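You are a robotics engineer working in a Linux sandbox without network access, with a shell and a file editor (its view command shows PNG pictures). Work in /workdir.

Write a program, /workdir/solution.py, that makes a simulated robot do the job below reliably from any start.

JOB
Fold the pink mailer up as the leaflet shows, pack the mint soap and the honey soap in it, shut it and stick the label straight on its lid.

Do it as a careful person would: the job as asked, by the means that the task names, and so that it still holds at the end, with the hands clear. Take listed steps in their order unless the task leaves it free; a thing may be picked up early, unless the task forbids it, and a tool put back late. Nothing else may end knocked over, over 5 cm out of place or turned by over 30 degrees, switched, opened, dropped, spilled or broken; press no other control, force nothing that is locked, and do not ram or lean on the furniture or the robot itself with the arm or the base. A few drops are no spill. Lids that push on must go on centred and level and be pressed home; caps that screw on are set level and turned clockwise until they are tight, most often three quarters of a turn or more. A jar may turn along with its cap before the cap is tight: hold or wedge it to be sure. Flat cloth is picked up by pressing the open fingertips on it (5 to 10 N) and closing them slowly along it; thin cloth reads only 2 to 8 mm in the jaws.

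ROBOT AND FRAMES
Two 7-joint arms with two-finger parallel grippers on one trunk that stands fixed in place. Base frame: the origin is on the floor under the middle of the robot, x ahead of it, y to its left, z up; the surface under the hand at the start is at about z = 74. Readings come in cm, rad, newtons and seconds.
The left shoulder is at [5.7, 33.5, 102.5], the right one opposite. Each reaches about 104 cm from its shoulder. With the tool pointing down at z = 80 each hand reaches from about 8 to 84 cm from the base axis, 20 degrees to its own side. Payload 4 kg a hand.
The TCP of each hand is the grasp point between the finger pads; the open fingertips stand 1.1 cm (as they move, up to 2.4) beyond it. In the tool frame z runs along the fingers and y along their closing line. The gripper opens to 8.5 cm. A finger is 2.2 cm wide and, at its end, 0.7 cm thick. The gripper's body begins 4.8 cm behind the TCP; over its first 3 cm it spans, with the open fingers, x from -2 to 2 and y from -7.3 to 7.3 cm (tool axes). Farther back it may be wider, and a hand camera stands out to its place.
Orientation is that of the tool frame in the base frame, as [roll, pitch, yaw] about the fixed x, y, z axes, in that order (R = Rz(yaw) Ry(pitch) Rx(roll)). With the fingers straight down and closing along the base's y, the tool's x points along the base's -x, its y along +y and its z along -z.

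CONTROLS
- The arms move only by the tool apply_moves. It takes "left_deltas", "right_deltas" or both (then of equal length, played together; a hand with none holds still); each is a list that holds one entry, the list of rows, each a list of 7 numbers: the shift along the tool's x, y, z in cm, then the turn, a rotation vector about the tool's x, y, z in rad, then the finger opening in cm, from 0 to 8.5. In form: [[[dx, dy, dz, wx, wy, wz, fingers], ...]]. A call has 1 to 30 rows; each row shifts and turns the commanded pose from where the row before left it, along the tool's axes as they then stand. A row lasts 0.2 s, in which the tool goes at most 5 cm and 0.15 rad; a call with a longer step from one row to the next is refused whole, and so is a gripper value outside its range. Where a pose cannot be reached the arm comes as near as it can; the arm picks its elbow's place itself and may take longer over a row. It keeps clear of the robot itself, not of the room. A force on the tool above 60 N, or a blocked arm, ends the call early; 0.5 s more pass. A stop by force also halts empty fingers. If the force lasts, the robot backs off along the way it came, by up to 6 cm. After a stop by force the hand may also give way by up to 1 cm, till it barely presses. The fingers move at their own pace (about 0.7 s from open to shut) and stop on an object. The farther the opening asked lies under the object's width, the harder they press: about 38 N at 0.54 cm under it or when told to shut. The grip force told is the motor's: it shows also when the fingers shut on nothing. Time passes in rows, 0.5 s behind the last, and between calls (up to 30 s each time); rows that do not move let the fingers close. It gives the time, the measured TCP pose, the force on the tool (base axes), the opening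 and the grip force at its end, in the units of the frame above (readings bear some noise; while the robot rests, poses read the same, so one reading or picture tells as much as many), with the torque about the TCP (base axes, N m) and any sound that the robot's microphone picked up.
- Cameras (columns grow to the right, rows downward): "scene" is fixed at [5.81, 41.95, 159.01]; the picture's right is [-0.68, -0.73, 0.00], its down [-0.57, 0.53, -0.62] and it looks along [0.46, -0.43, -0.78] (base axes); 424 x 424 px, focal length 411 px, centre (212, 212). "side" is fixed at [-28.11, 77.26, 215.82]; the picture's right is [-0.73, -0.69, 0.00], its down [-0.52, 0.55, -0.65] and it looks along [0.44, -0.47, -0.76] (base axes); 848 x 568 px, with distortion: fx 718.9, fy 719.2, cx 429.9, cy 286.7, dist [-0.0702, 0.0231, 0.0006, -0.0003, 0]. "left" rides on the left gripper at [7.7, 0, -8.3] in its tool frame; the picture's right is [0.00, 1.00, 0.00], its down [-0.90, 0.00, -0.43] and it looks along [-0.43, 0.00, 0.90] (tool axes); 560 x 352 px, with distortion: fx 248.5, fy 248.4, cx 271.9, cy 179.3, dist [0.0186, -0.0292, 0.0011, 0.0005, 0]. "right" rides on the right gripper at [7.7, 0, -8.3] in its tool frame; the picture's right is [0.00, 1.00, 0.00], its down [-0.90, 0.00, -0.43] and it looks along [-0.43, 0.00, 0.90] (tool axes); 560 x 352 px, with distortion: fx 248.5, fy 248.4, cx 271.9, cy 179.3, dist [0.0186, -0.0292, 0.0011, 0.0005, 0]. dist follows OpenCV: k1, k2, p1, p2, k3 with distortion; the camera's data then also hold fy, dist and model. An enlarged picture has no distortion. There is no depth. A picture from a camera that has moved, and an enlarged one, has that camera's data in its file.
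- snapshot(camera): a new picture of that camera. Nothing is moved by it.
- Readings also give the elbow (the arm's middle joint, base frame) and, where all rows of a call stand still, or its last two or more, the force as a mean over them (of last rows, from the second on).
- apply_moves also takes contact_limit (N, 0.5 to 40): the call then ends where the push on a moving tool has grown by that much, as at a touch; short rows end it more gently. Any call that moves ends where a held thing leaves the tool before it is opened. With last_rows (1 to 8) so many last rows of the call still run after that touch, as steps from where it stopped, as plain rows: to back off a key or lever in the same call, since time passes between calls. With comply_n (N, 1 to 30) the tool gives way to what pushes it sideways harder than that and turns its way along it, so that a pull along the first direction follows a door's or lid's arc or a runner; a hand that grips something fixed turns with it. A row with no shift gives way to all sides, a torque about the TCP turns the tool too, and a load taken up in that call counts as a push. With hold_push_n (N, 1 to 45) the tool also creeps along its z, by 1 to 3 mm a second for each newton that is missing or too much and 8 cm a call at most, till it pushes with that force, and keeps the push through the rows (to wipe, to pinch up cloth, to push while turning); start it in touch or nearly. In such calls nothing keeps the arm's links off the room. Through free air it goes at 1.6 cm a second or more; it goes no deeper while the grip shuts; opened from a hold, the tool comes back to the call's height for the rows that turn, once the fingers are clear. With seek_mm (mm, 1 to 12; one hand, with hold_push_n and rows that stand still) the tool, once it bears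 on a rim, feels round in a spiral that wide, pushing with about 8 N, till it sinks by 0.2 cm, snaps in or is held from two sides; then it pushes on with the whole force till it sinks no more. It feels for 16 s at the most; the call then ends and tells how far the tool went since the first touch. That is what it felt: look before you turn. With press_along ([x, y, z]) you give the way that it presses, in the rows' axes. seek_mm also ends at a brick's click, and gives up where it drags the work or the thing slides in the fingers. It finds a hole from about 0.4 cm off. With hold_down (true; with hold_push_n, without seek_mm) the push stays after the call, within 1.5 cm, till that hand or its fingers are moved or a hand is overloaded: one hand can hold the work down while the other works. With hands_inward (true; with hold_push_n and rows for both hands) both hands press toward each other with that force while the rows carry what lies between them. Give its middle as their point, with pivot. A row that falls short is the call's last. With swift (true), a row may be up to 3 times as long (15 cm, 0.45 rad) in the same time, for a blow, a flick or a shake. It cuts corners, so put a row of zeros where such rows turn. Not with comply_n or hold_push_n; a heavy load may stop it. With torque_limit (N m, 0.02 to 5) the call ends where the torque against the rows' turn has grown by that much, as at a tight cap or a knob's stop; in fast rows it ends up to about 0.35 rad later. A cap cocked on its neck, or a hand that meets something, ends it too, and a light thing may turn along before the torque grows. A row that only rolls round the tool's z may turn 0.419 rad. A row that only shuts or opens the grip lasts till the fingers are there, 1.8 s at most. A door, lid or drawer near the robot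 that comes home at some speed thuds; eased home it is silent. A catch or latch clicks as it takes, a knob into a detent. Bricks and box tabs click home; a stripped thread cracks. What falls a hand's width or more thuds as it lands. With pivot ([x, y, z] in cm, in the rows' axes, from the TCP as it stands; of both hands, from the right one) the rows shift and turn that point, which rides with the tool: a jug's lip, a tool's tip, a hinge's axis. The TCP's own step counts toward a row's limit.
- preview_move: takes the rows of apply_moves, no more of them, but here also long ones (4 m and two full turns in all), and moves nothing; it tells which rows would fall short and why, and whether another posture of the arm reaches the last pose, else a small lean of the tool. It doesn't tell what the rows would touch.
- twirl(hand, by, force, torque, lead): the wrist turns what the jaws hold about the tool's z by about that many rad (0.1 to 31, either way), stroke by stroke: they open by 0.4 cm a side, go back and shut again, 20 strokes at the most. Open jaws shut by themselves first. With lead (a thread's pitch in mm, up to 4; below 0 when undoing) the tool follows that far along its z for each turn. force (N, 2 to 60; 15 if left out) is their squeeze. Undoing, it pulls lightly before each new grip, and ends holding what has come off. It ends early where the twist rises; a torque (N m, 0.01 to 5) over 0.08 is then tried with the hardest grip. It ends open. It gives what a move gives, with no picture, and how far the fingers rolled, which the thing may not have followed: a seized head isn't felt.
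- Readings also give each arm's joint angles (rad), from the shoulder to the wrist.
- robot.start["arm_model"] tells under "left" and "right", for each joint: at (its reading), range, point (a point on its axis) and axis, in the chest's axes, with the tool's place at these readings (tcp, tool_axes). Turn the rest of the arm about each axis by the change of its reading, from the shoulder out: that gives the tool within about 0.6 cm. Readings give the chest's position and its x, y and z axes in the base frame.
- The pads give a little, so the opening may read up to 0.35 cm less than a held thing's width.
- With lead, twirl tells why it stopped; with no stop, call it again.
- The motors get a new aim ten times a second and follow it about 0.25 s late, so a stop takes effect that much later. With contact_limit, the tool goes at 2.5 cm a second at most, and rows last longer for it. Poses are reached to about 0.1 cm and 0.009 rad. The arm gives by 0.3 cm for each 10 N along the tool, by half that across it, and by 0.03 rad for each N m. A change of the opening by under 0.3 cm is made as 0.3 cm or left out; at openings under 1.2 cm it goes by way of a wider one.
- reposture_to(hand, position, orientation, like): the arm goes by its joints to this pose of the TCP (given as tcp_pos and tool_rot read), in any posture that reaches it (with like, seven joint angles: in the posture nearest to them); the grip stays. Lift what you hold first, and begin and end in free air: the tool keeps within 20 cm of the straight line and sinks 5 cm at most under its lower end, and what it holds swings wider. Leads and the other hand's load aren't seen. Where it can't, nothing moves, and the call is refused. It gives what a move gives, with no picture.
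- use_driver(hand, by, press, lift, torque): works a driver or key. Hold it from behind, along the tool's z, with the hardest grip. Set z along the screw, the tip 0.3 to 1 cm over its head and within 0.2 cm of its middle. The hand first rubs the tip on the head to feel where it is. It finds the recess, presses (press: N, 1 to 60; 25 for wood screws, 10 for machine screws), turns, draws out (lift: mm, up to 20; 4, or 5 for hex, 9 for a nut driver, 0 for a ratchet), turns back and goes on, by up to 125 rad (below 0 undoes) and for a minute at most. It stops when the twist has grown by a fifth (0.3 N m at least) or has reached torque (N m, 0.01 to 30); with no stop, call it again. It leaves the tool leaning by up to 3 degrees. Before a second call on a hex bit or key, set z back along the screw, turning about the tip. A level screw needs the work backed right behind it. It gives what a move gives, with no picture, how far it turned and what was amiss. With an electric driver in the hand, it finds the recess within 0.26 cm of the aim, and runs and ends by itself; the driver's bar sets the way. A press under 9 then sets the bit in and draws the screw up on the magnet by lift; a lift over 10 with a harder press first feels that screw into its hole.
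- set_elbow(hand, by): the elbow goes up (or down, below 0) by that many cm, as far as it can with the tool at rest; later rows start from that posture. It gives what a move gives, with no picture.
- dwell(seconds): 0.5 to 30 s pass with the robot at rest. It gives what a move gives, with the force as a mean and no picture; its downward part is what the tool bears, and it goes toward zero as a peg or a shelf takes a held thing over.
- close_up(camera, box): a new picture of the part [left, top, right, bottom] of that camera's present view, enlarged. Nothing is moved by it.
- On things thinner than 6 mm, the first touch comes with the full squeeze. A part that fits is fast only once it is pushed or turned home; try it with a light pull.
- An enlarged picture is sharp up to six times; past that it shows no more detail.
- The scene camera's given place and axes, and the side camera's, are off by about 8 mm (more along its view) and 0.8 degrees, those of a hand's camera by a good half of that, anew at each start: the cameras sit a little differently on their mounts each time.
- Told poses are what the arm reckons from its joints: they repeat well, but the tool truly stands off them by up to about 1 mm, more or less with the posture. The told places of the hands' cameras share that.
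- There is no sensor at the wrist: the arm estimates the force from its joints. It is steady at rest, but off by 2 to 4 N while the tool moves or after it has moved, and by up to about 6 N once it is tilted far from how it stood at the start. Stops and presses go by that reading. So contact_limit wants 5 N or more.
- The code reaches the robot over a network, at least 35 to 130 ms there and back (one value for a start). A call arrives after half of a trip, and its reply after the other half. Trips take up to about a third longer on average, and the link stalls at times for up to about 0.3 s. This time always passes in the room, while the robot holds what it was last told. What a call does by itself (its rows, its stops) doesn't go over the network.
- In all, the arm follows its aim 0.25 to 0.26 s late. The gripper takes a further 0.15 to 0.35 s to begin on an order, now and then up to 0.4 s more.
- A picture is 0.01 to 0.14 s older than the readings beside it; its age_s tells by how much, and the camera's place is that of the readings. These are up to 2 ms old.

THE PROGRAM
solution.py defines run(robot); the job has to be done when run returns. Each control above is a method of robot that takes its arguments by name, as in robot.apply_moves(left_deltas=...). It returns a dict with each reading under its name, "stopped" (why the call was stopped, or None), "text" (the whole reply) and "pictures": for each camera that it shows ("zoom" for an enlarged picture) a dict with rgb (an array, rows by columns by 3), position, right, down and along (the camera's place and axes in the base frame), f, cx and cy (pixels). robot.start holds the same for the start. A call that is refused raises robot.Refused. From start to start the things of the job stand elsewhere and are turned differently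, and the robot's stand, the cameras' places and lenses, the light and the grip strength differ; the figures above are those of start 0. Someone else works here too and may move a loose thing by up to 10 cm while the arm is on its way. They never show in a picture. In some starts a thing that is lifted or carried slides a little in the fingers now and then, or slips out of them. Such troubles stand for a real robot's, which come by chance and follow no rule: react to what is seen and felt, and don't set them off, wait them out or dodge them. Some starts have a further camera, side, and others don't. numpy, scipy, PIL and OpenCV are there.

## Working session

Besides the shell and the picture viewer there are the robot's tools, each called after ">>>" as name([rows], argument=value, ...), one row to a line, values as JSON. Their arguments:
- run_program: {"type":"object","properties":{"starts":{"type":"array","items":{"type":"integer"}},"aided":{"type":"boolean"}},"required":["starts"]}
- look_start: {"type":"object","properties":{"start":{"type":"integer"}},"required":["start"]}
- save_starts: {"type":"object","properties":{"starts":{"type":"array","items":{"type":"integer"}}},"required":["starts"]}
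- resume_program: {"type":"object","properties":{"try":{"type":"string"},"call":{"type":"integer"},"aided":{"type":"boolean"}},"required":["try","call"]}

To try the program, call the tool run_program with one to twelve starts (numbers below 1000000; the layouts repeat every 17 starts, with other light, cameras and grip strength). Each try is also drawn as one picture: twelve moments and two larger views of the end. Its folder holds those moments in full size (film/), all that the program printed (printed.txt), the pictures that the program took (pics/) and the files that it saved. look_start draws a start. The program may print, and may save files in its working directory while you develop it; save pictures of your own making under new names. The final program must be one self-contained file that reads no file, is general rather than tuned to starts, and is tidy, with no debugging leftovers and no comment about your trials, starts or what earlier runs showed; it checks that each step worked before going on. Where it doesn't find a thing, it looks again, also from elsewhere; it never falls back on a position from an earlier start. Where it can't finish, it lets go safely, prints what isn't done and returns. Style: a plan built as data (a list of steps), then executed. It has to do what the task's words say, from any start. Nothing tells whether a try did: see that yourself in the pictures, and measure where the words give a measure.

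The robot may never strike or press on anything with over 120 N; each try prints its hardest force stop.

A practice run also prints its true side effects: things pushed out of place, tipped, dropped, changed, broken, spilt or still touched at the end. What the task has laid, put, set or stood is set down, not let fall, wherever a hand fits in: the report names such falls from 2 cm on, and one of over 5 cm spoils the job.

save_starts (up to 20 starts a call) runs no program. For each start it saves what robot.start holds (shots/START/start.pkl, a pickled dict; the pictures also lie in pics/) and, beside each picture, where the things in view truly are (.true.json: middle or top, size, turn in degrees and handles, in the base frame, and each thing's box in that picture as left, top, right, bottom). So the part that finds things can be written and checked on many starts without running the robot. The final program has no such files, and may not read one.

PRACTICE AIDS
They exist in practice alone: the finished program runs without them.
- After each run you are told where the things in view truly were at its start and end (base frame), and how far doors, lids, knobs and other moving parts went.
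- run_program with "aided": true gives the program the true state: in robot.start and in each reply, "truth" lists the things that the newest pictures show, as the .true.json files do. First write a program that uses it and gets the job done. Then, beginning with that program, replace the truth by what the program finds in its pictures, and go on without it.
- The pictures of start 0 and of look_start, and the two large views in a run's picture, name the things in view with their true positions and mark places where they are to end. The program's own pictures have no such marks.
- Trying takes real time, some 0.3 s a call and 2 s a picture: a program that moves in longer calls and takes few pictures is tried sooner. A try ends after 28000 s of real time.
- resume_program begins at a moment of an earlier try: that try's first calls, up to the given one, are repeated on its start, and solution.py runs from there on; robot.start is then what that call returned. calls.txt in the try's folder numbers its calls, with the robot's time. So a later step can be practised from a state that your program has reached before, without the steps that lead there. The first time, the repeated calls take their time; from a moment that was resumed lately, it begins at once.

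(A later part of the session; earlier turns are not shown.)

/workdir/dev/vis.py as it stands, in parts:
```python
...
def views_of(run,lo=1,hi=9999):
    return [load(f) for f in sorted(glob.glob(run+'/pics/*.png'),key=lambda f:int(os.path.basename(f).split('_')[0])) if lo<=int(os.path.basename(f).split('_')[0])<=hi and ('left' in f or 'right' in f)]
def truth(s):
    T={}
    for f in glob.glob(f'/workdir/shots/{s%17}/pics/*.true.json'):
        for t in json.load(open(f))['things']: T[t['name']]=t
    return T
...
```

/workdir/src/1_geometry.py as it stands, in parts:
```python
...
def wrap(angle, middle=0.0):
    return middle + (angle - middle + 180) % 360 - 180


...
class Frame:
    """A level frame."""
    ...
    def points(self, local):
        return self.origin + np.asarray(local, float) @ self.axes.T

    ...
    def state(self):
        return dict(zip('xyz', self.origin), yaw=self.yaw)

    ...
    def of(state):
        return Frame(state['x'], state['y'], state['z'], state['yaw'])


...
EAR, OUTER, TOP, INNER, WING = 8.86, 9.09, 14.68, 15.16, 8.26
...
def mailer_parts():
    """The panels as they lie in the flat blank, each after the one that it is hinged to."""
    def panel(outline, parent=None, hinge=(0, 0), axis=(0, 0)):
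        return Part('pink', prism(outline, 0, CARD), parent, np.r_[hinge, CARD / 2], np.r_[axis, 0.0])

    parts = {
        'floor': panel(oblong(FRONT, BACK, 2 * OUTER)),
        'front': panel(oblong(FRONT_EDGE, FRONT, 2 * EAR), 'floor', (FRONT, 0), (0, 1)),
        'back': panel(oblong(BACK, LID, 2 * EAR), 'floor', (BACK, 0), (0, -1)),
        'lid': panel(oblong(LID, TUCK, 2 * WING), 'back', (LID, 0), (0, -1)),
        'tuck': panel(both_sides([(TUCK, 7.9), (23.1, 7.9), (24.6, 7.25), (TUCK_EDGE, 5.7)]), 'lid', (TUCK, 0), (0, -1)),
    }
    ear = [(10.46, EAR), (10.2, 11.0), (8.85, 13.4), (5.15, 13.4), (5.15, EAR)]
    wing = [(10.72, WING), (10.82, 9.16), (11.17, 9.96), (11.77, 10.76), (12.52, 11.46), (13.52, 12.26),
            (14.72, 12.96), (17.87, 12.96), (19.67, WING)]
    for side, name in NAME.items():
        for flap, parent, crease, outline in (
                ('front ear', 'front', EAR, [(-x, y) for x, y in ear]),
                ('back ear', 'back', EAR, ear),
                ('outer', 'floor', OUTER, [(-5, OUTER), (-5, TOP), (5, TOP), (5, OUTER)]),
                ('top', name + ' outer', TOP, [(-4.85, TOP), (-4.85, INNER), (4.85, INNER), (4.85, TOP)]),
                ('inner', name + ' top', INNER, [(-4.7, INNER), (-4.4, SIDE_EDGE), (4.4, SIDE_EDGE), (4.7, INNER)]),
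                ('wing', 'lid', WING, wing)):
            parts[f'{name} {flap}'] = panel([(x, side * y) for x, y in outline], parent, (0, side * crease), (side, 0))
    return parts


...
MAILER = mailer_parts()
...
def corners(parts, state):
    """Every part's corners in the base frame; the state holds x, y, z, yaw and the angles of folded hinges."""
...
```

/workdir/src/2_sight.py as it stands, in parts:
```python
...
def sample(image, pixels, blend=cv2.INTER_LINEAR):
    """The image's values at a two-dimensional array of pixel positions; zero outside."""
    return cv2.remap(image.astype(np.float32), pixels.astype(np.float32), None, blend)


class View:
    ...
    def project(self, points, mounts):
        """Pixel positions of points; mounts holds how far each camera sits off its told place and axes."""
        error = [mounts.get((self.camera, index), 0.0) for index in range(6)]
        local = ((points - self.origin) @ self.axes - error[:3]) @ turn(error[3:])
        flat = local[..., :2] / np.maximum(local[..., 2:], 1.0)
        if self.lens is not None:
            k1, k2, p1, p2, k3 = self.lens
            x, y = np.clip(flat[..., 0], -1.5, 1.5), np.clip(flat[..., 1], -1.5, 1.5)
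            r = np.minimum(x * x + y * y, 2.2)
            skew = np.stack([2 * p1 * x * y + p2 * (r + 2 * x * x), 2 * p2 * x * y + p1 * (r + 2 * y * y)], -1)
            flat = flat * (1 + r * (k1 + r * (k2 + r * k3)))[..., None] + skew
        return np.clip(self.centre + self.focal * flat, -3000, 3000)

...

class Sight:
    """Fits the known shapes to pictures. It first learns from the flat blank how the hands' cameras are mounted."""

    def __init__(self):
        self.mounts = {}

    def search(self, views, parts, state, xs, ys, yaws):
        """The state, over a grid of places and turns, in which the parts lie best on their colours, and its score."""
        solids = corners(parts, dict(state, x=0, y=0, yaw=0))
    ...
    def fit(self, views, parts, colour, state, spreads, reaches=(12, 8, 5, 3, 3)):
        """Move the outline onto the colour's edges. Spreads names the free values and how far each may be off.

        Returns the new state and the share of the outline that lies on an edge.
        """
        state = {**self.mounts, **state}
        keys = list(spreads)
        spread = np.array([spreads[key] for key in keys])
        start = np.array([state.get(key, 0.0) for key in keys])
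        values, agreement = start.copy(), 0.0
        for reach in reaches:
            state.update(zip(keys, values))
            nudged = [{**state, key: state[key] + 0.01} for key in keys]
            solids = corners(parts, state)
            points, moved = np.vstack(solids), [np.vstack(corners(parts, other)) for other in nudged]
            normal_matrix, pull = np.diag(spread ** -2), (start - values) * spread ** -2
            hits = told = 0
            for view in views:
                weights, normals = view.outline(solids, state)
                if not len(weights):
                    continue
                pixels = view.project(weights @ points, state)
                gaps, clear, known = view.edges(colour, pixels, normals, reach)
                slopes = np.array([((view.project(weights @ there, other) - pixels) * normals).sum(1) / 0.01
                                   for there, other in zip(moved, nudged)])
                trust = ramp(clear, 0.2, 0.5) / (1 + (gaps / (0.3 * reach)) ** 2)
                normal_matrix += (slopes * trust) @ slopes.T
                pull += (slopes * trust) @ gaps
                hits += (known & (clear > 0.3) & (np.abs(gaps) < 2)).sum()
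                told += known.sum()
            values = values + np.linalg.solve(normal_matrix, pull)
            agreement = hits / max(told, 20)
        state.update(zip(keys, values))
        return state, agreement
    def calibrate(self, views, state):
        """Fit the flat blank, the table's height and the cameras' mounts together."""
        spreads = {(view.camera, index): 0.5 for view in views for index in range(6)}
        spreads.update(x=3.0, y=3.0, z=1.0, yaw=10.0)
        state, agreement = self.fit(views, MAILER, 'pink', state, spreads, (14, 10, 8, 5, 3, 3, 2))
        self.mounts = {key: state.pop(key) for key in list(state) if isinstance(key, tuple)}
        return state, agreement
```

View /workdir/pics/m.png

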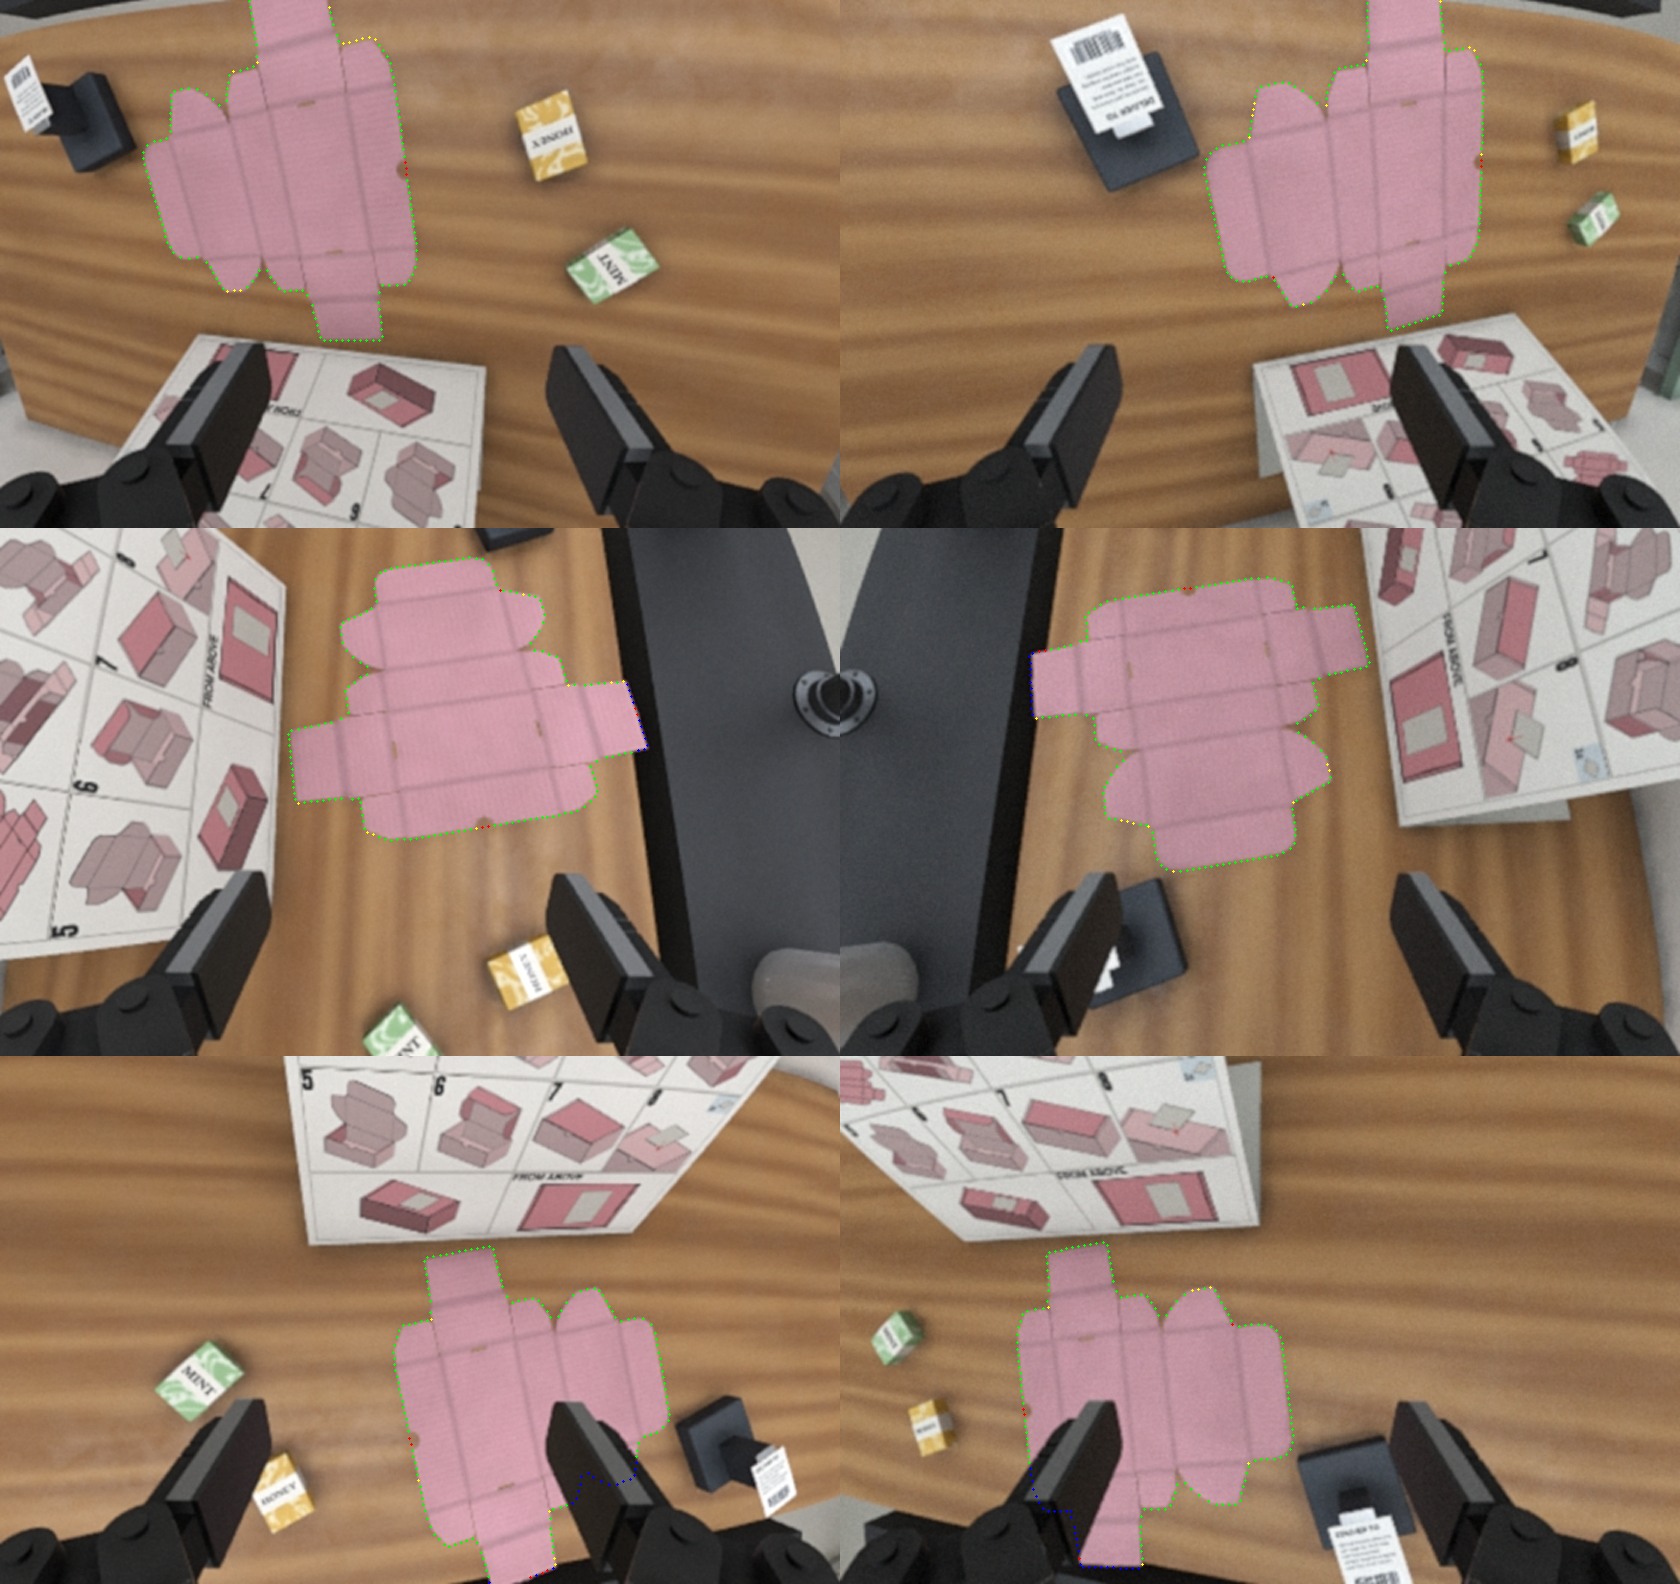

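```bash
cd /workdir && cat > dev/t2.py <<'E'
exec(open('/workdir/dev/vis.py').read())
k=32; X,Y=np.meshgrid(np.arange(26.5,-11.5,-1/k),np.arange(22,-1,-1/k))
acc=0;wt=0
for run in sorted(glob.glob('/workdir/runs/047_*')):
    s=int(run.split('start')[-1]); T=truth(s); V=views_of(run); S=Sight(); t=T['pink mailer']
    if s==12: continue
    st,ag=S.calibrate(V,dict(x=t['centre'][0],y=t['centre'][1],z=74,yaw=t['yaw']+90))
    print(s,np.array([st['x']-t['centre'][0],st['y']-t['centre'][1],st['z']-74,wrap(st['yaw']-90-t['yaw'])]),round(ag,2),np.array(list(S.mounts.values())))
    for v in V:
        for m in (1,-1):
            P=Frame.of(st).points(np.stack([X,m*Y,X*0+.08],-1)); uv=v.project(P,S.mounts)
            a,b=(sample(i,uv) for i in v.maps['pink']); acc=acc+a; wt=wt+a+b
im=acc/np.maximum(wt,1e-3); np.save('/workdir/dev/mean.npy',im)
out=cv2.cvtColor((im*200+55).astype(np.uint8),cv2.COLOR_GRAY2BGR)
c=cv2.findContours((im>.5).astype(np.uint8),cv2.RETR_LIST,cv2.CHAIN_APPROX_NONE)[0]
cv2.drawContours(out,c,-1,(0,160,0),1)
for p in MAILER.values():
    q=p.corners[:len(p.corners)//2]; cv2.polylines(out,[np.c_[(26.5-q[:,0])*k*16,(22-q[:,1])*k*16].round().astype(np.int32)],True,(0,0,255),1,shift=4)
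cv2.imwrite('/workdir/pics/m.png',out)
big=max(c,key=len); print([(round(26.5-u/k,2),round(22-v/k,2)) for u,v in cv2.approxPolyDP(big,1.6,True)[:,0]])
E
python dev/t2.py
```

```text
10 [-0.04  0.08 -0.12 -0.52] 0.97 [ 0.26 -0.01 -0.02  0.07 -0.02  0.75  0.04  0.02  1.16  0.02  0.24  0.12]
11 [-0.28 -0.19  0.23  0.73] 0.97 [-0.   -0.05  0.61  0.28  0.22 -0.61 -0.18 -0.02  0.31 -0.13 -0.31 -0.25]
14 [-0.02 -0.09  0.01 -0.31] 0.98 [-0.21  0.01  0.46  0.25  0.05  0.02  0.25 -0.    0.46 -0.06  0.32 -0.15]
2 [ 0.04 -0.02  0.01 -0.12] 0.97 [ 0.27 -0.13  0.67  0.36 -0.39  0.49 -0.05 -0.07  0.27  0.03  0.27 -0.21]
3 [ 0.   -0.1   0.02  0.07] 0.97 [ 0.11 -0.1   0.84 -0.57  0.33 -0.61 -0.04 -0.15 -0.21  0.42  0.17 -0.35]
4 [ 0.07 -0.11  0.04  0.29] 0.96 [ 0.59  0.26  0.21 -0.17 -0.22  0.09  0.18  0.11  0.62  0.07 -0.41 -0.18]
5 [-0.12  0.11 -0.16  0.17] 0.98 [ 0.53  0.69 -0.34 -0.17  0.03 -0.25  0.42  0.18  0.83  0.39 -0.15 -0.09]
[(np.float64(-10.19), np.float64(10.97)), (np.float64(-8.97), np.float64(13.09)), (np.float64(-8.62), np.float64(13.38)), (np.float64(-8.41), np.float64(13.44)), (np.float64(-5.31), np.float64(13.34)), (np.float64(-5.16), np.float64(13.44)), (np.float64(-5.06), np.float64(13.72)), (np.float64(-5.03), np.float64(14.38)), (np.float64(-4.72), np.float64(15.22)), (np.float64(-4.5), np.float64(19.94)), (np.float64(-4.44), np.float64(20.28)), (np.float64(-4.25), np.float64(20.56)), (np.float64(-3.88), np.float64(20.69)), (np.float64(-1.44), np.float64(20.69)), (np.float64(-0.66), np.float64(20.81)), (np.float64(0.62), np.float64(20.81)), (np.float64(1.41), np.float64(20.66)), (np.float64(4.12), np.float64(20.62)), (np.float64(4.41), np.float64(20.44)), (np.float64(4.53), np.float64(20.12)), (np.float64(4.78), np.float64(15.28)), (np.float64(4.84), np.float64(14.94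)), (np.float64(5.09), np.float64(14.41)), (np.float64(5.22), np.float64(13.47)), (np.float64(5.38), np.float64(13.34)), (np.float64(5.88), np.float64(13.41)), (np.float64(8.38), np.float64(13.41)), (np.float64(8.88), np.float64(13.22)), (np.float64(9.19), np.float64(12.81)), (np.float64(10.25), np.float64(10.97)), (np.float64(10.38), np.float64(10.5)), (np.float64(10.44), np.float64(9.62)), (np.float64(10.59), np.float64(9.28)), (np.float64(10.84), np.float64(9.44)), (np.float64(11.59), np.float64(10.62)), (np.float64(12.41), np.float64(11.47)), (np.float64(13.38), np.float64(12.25)), (np.float64(14.31), np.float64(12.88)), (np.float64(15.0), np.float64(13.12)), (np.float64(17.56), np.float64(13.09)), (np.float64(17.94), np.float64(12.94)), (np.float64(18.19), np.float64(12.53)), (np.float64(19.5), np.float64(8.84)), (np.float64(19.81), np.float64(8.41)), (np.float64(20.28), np.float64(8.03)), (np.float64(20.56), np.float64(7.94)), (np.float64(22.69), np.float64(7.94)), (np.float64(23.53), np.float64(7.81)), (np.float64(24.16), np.float64(7.53)), (np.float64(24.72), np.float64(7.03)), (np.float64(25.0), np.float64(6.56)), (np.float64(25.22), np.float64(5.56)), (np.float64(25.25), np.float64(-0.97)), (np.float64(-10.28), np.float64(-0.97)), (np.float64(-9.75), np.float64(-0.59)), (np.float64(-9.53), np.float64(-0.12)), (np.float64(-9.53), np.float64(0.12)), (np.float64(-9.66), np.float64(0.47)), (np.float64(-10.41), np.float64(1.09)), (np.float64(-10.56), np.float64(1.62)), (np.float64(-10.56), np.float64(8.34)), (np.float64(-10.38), np.float64(9.25)), (np.float64(-10.31), np.float64(10.38))]
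```

View /workdir/pics/m.png

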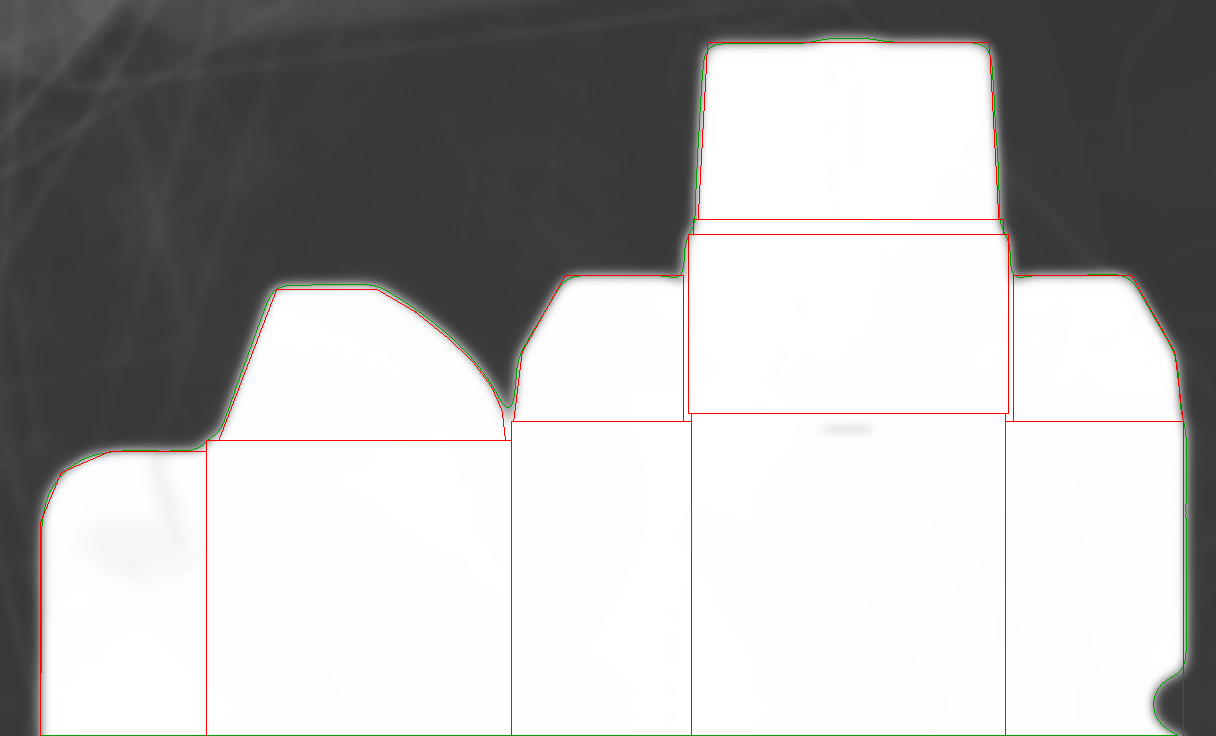

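```bash
cd /workdir && python - <<'E'
import re
p='src/2_sight.py'; s=open(p).read()
s=s.replace("""        error = [mounts.get((self.camera, index), 0.0) for index in range(6)]
""","""        error = [mounts.get((self.camera, index), 0.0) for index in range(6)]
""")
s=s.replace("""                slopes = np.array([((view.project(weights @ there, other) - pixels) * normals).sum(1) / 0.01
                                   for there, other in zip(moved, nudged)])
""","""                halo = (view.camera, colour)
                gaps -= state.get(halo, 0.0)
                slopes = np.array([((view.project(weights @ there, other) - pixels) * normals).sum(1) / 0.01 + (key == halo)
                                   for key, there, other in zip(keys, moved, nudged)])
""")
s=s.replace("""        spreads = {(view.camera, index): 0.5 for view in views for index in range(6)}
        spreads.update(x=3.0, y=3.0, z=1.0, yaw=10.0)
""","""        spreads = {(view.camera, index): SP for view in views for index in (*range(6), 'pink')}
        spreads.update(x=3.0, y=3.0, z=SZ, yaw=10.0)
""")
s=s.replace("class Sight:","SP, SZ = 0.5, 1.0\nclass Sight:")
open(p,'w').write(s)
p='src/1_geometry.py'; s=open(p).read()
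s=s.replace("""    wing = [(10.72, WING), (10.82, 9.16), (11.17, 9.96), (11.77, 10.76), (12.52, 11.46), (13.52, 12.26),
            (14.72, 12.96), (17.87, 12.96), (19.67, WING)]""","""    wing = [(10.7, WING), (10.8, 9.2), (11.15, 10.0), (11.72, 10.8), (12.48, 11.5), (13.5, 12.3),
            (14.7, 13.03), (17.9, 13.03), (19.7, WING)]""")
open(p,'w').write(s)
E
cat > dev/t3.py <<'E'
exec(open('/workdir/dev/vis.py').read())
data=[(int(run.split('start')[-1]),views_of(run)) for run in sorted(glob.glob('/workdir/runs/047_*'))]
for SP,SZ in ((.5,1),(.5,.001),(.1,.05),(.05,.03)):
    print(SP,SZ)
    for s,V in data:
        T=truth(s); S=Sight(); t=T['pink mailer']
        st,ag=S.calibrate(V,dict(x=t['centre'][0],y=t['centre'][1],z=74,yaw=t['yaw']+90))
        one=[S.fit([v],MAILER,'pink',st,dict(x=3,y=3,yaw=10))[0] for v in V]
        print(s,np.array([st['x']-t['centre'][0],st['y']-t['centre'][1],st['z']-74,wrap(st['yaw']-90-t['yaw'])]),round(ag,2),np.array([[o[k]-st[k] for k in ('x','y','yaw')] for o in one]).std(0),np.array(list(S.mounts.values())))
E
python dev/t3.py
```

```text
0.5 1Traceback (most recent call last):
  File "/workdir/dev/t3.py", line 8, in <module>
    one=[S.fit([v],MAILER,'pink',st,dict(x=3,y=3,yaw=10))[0] for v in V]
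         ~~~~~^^^^^^^^^^^^^^^^^^^^^^^^^^^^^^^^^^^^^^^^^^^
  File "main", line 351, in fit
ValueError: Integers to negative integer powers are not allowed.
```

```bash
cd /workdir && sed -i 's/spread = np.array(\[spreads\[key\] for key in keys\])/spread = np.array([spreads[key] for key in keys], float)/' src/2_sight.py && python dev/t3.py
```

```text
0.5 1
10 [-0.06 -0.01  0.05 -0.51] 0.96 [0.02 0.02 0.08] [ 0.29 -0.05 -0.4   0.01 -0.05  0.72  0.4  -0.11  0.02  0.73 -0.    0.4   0.14  0.52]
11 [-0.35 -0.2   0.43  0.77] 0.96 [0.02 0.02 0.04] [ 0.01 -0.02  0.16  0.3   0.21 -0.61  0.48 -0.21 -0.03 -0.12 -0.17 -0.28 -0.3   0.41]
12 [-0.11  0.07  0.24  0.3 ] 0.95 [0.02 0.02 0.06] [ 0.34  0.2  -0.2  -0.71 -0.18  0.45  0.27 -0.09 -0.2   0.87 -0.01  0.4   0.02  0.04]
14 [-0.06 -0.12  0.15 -0.33] 0.98 [0.01 0.01 0.03] [-0.17  0.08  0.13  0.31  0.01  0.04  0.36  0.16 -0.06  0.04 -0.15  0.4  -0.18  0.5 ]
2 [-0.07 -0.03  0.15 -0.01] 0.96 [0.01 0.01 0.05] [ 0.32 -0.16  0.2   0.32 -0.42  0.45  0.64 -0.07 -0.01 -0.08  0.06  0.28 -0.32  0.35]
3 [-0.08 -0.08  0.14  0.12] 0.97 [0.02 0.01 0.07] [ 0.19 -0.16  0.42 -0.64  0.25 -0.64  0.56 -0.08 -0.12 -0.5   0.43  0.2  -0.4   0.28]
4 [0.04 0.01 0.2  0.31] 0.94 [0.03 0.01 0.14] [ 0.75  0.23 -0.28 -0.24 -0.37  0.06  0.61  0.11  0.1   0.21  0.02 -0.37 -0.18  0.44]
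5 [-0.06  0.14 -0.02  0.18] 0.98 [0.02 0.03 0.04] [ 0.52  0.66 -0.76 -0.23  0.06 -0.31  0.46  0.41  0.19  0.47  0.38 -0.15 -0.03  0.43]
0.5 0.001
10 [-0.06 -0.    0.   -0.51] 0.96 [0.02 0.02 0.08] [ 0.28 -0.04 -0.32  0.01 -0.04  0.73  0.36 -0.1   0.02  0.76  0.    0.39  0.15  0.53]
11 [-0.29 -0.19  0.    0.79] 0.98 [0.07 0.04 0.1 ] [ 0.01  0.05  0.87  0.38  0.21 -0.53  0.11 -0.16 -0.07  0.49 -0.18 -0.32 -0.37  0.17]
12 [-0.09  0.12  0.    0.31] 0.95 [0.03 0.03 0.05] [ 0.3   0.28  0.29 -0.6  -0.15  0.41 -0.06 -0.07 -0.19  1.15  0.01  0.38  0.02 -0.  ]
14 [-0.04 -0.09  0.   -0.33] 0.98 [0.02 0.03 0.03] [-0.19  0.07  0.39  0.31  0.02  0.08  0.23  0.19 -0.08  0.2  -0.16  0.37 -0.19  0.5 ]
2 [-0.05 -0.06  0.    0.03] 0.96 [0.01 0.01 0.07] [ 0.32 -0.18  0.36  0.3  -0.42  0.44  0.63 -0.08 -0.03  0.17  0.06  0.3  -0.4   0.16]
3 [-0.06 -0.11  0.    0.14] 0.97 [0.02 0.01 0.08] [ 0.18 -0.18  0.55 -0.65  0.25 -0.65  0.58 -0.09 -0.13 -0.25  0.43  0.21 -0.46  0.12]
4 [ 0.06 -0.04  0.    0.29] 0.93 [0.04 0.02 0.14] [ 0.69  0.2  -0.12 -0.24 -0.31  0.08  0.68  0.15  0.08  0.54  0.04 -0.39 -0.18  0.29]
5 [-0.06  0.14 -0.    0.18] 0.98 [0.02 0.03 0.05] [ 0.52  0.66 -0.78 -0.24  0.06 -0.31  0.46  0.41  0.19  0.43  0.37 -0.15 -0.03  0.44]
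0.1 0.05
10 [-0.02  0.    0.03 -0.34] 0.96 [0.06 0.05 0.07] [ 0.22 -0.03 -0.24  0.04  0.03  0.54  0.22  0.11  0.03  0.74  0.01  0.14 -0.07  0.35]
11 [-0.3  -0.15  0.24  0.57] 0.96 [0.06 0.03 0.1 ] [ 0.05 -0.15  0.42  0.13  0.15 -0.33  0.19 -0.23  0.    0.15 -0.11 -0.26 -0.14  0.24]
12 [-0.1   0.12  0.19  0.4 ] 0.95 [0.04 0.02 0.09] [ 0.2   0.38  0.04 -0.47 -0.04  0.28  0.05  0.07 -0.17  0.74  0.01  0.22 -0.07  0.22]
14 [-0.04 -0.11  0.11 -0.35] 0.98 [0.01 0.01 0.03] [-0.13 -0.08  0.19  0.13 -0.03  0.03  0.21  0.26  0.02  0.19 -0.05  0.28 -0.1   0.26]
2 [ 0.   -0.05  0.12  0.04] 0.95 [0.01 0.02 0.14] [ 0.07 -0.23  0.34  0.23 -0.14  0.26  0.31  0.03 -0.03  0.07  0.05  0.18 -0.22  0.14]
3 [-0.04 -0.02  0.05 -0.18] 0.96 [0.07 0.04 0.16] [ 0.2   0.14  0.55 -0.28  0.22 -0.26  0.29 -0.04 -0.22 -0.29  0.33  0.15 -0.22  0.12]
4 [ 0.06 -0.05  0.12  0.31] 0.95 [0.05 0.02 0.14] [ 0.31  0.25 -0.02 -0.19  0.12  0.04  0.21  0.02  0.04  0.36 -0.03 -0.29 -0.15  0.22]
5 [-0.11  0.15 -0.02  0.16] 0.98 [0.04 0.05 0.1 ] [ 0.37  0.57 -0.49 -0.31  0.18 -0.22  0.01  0.26 -0.02  0.44  0.14 -0.04 -0.06  0.27]
0.05 0.03
10 [-0.   -0.04  0.09 -0.28] 0.95 [0.14 0.11 0.14] [ 0.14 -0.06 -0.13  0.04  0.09  0.22  0.06  0.13  0.03  0.52  0.    0.1  -0.06  0.25]
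11 [-0.28 -0.13  0.21  0.41] 0.96 [0.1  0.03 0.18] [ 0.07 -0.14  0.28  0.08  0.11 -0.1   0.12 -0.24  0.02  0.16 -0.07 -0.24 -0.06  0.14]
12 [-0.07  0.11  0.2   0.46] 0.95 [0.09 0.04 0.2 ] [ 0.13  0.38  0.05 -0.38  0.04  0.09  0.02  0.13 -0.11  0.47  0.03  0.11 -0.06  0.2 ]
14 [-0.05 -0.12  0.12 -0.38] 0.98 [0.02 0.02 0.05] [-0.09 -0.1   0.14  0.09 -0.06  0.03  0.12  0.26  0.03  0.17 -0.04  0.24 -0.04  0.14]
2 [ 0.03 -0.05  0.14  0.04] 0.95 [0.03 0.05 0.26] [ 0.   -0.22  0.25  0.18 -0.04  0.1   0.13  0.07 -0.04  0.06  0.04  0.12 -0.11  0.06]
3 [-0.01 -0.01  0.05 -0.33] 0.96 [0.13 0.09 0.17] [ 0.21  0.19  0.39 -0.18  0.16 -0.07  0.18  0.   -0.25 -0.15  0.26  0.07 -0.07  0.03]
4 [ 0.07 -0.04  0.12  0.34] 0.95 [0.05 0.06 0.14] [ 0.24  0.24  0.02 -0.18  0.17  0.02  0.07 -0.09  0.03  0.24 -0.05 -0.17 -0.09  0.09]
5 [-0.13  0.16  0.    0.08] 0.98 [0.07 0.11 0.15] [ 0.29  0.47 -0.28 -0.35  0.2  -0.09 -0.1   0.13 -0.08  0.31  0.03  0.05 -0.02  0.15]
```

```bash
cd /workdir && ls && ls src dev && wc -l src/* dev/*.py
```

```text
dev
pics
runs
shots
solution.py
src
start0
dev:
__pycache__
base.py
colstat.py
job.py
mean.npy
model.py
mont.py
rect.py
scat.py
show.sh
side.py
t1.py
t2.py
t3.py
top.py
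vis.py

src:
1_geometry.py
2_sight.py
3_hands.py
  188 src/1_geometry.py
  191 src/2_sight.py
  144 src/3_hands.py
  224 dev/base.py
   30 dev/colstat.py
  271 dev/job.py
  108 dev/model.py
   17 dev/mont.py
   10 dev/rect.py
   16 dev/scat.py
    8 dev/side.py
    8 dev/t1.py
   20 dev/t2.py
    9 dev/t3.py
   24 dev/top.py
   29 dev/vis.py
 1297 total
```

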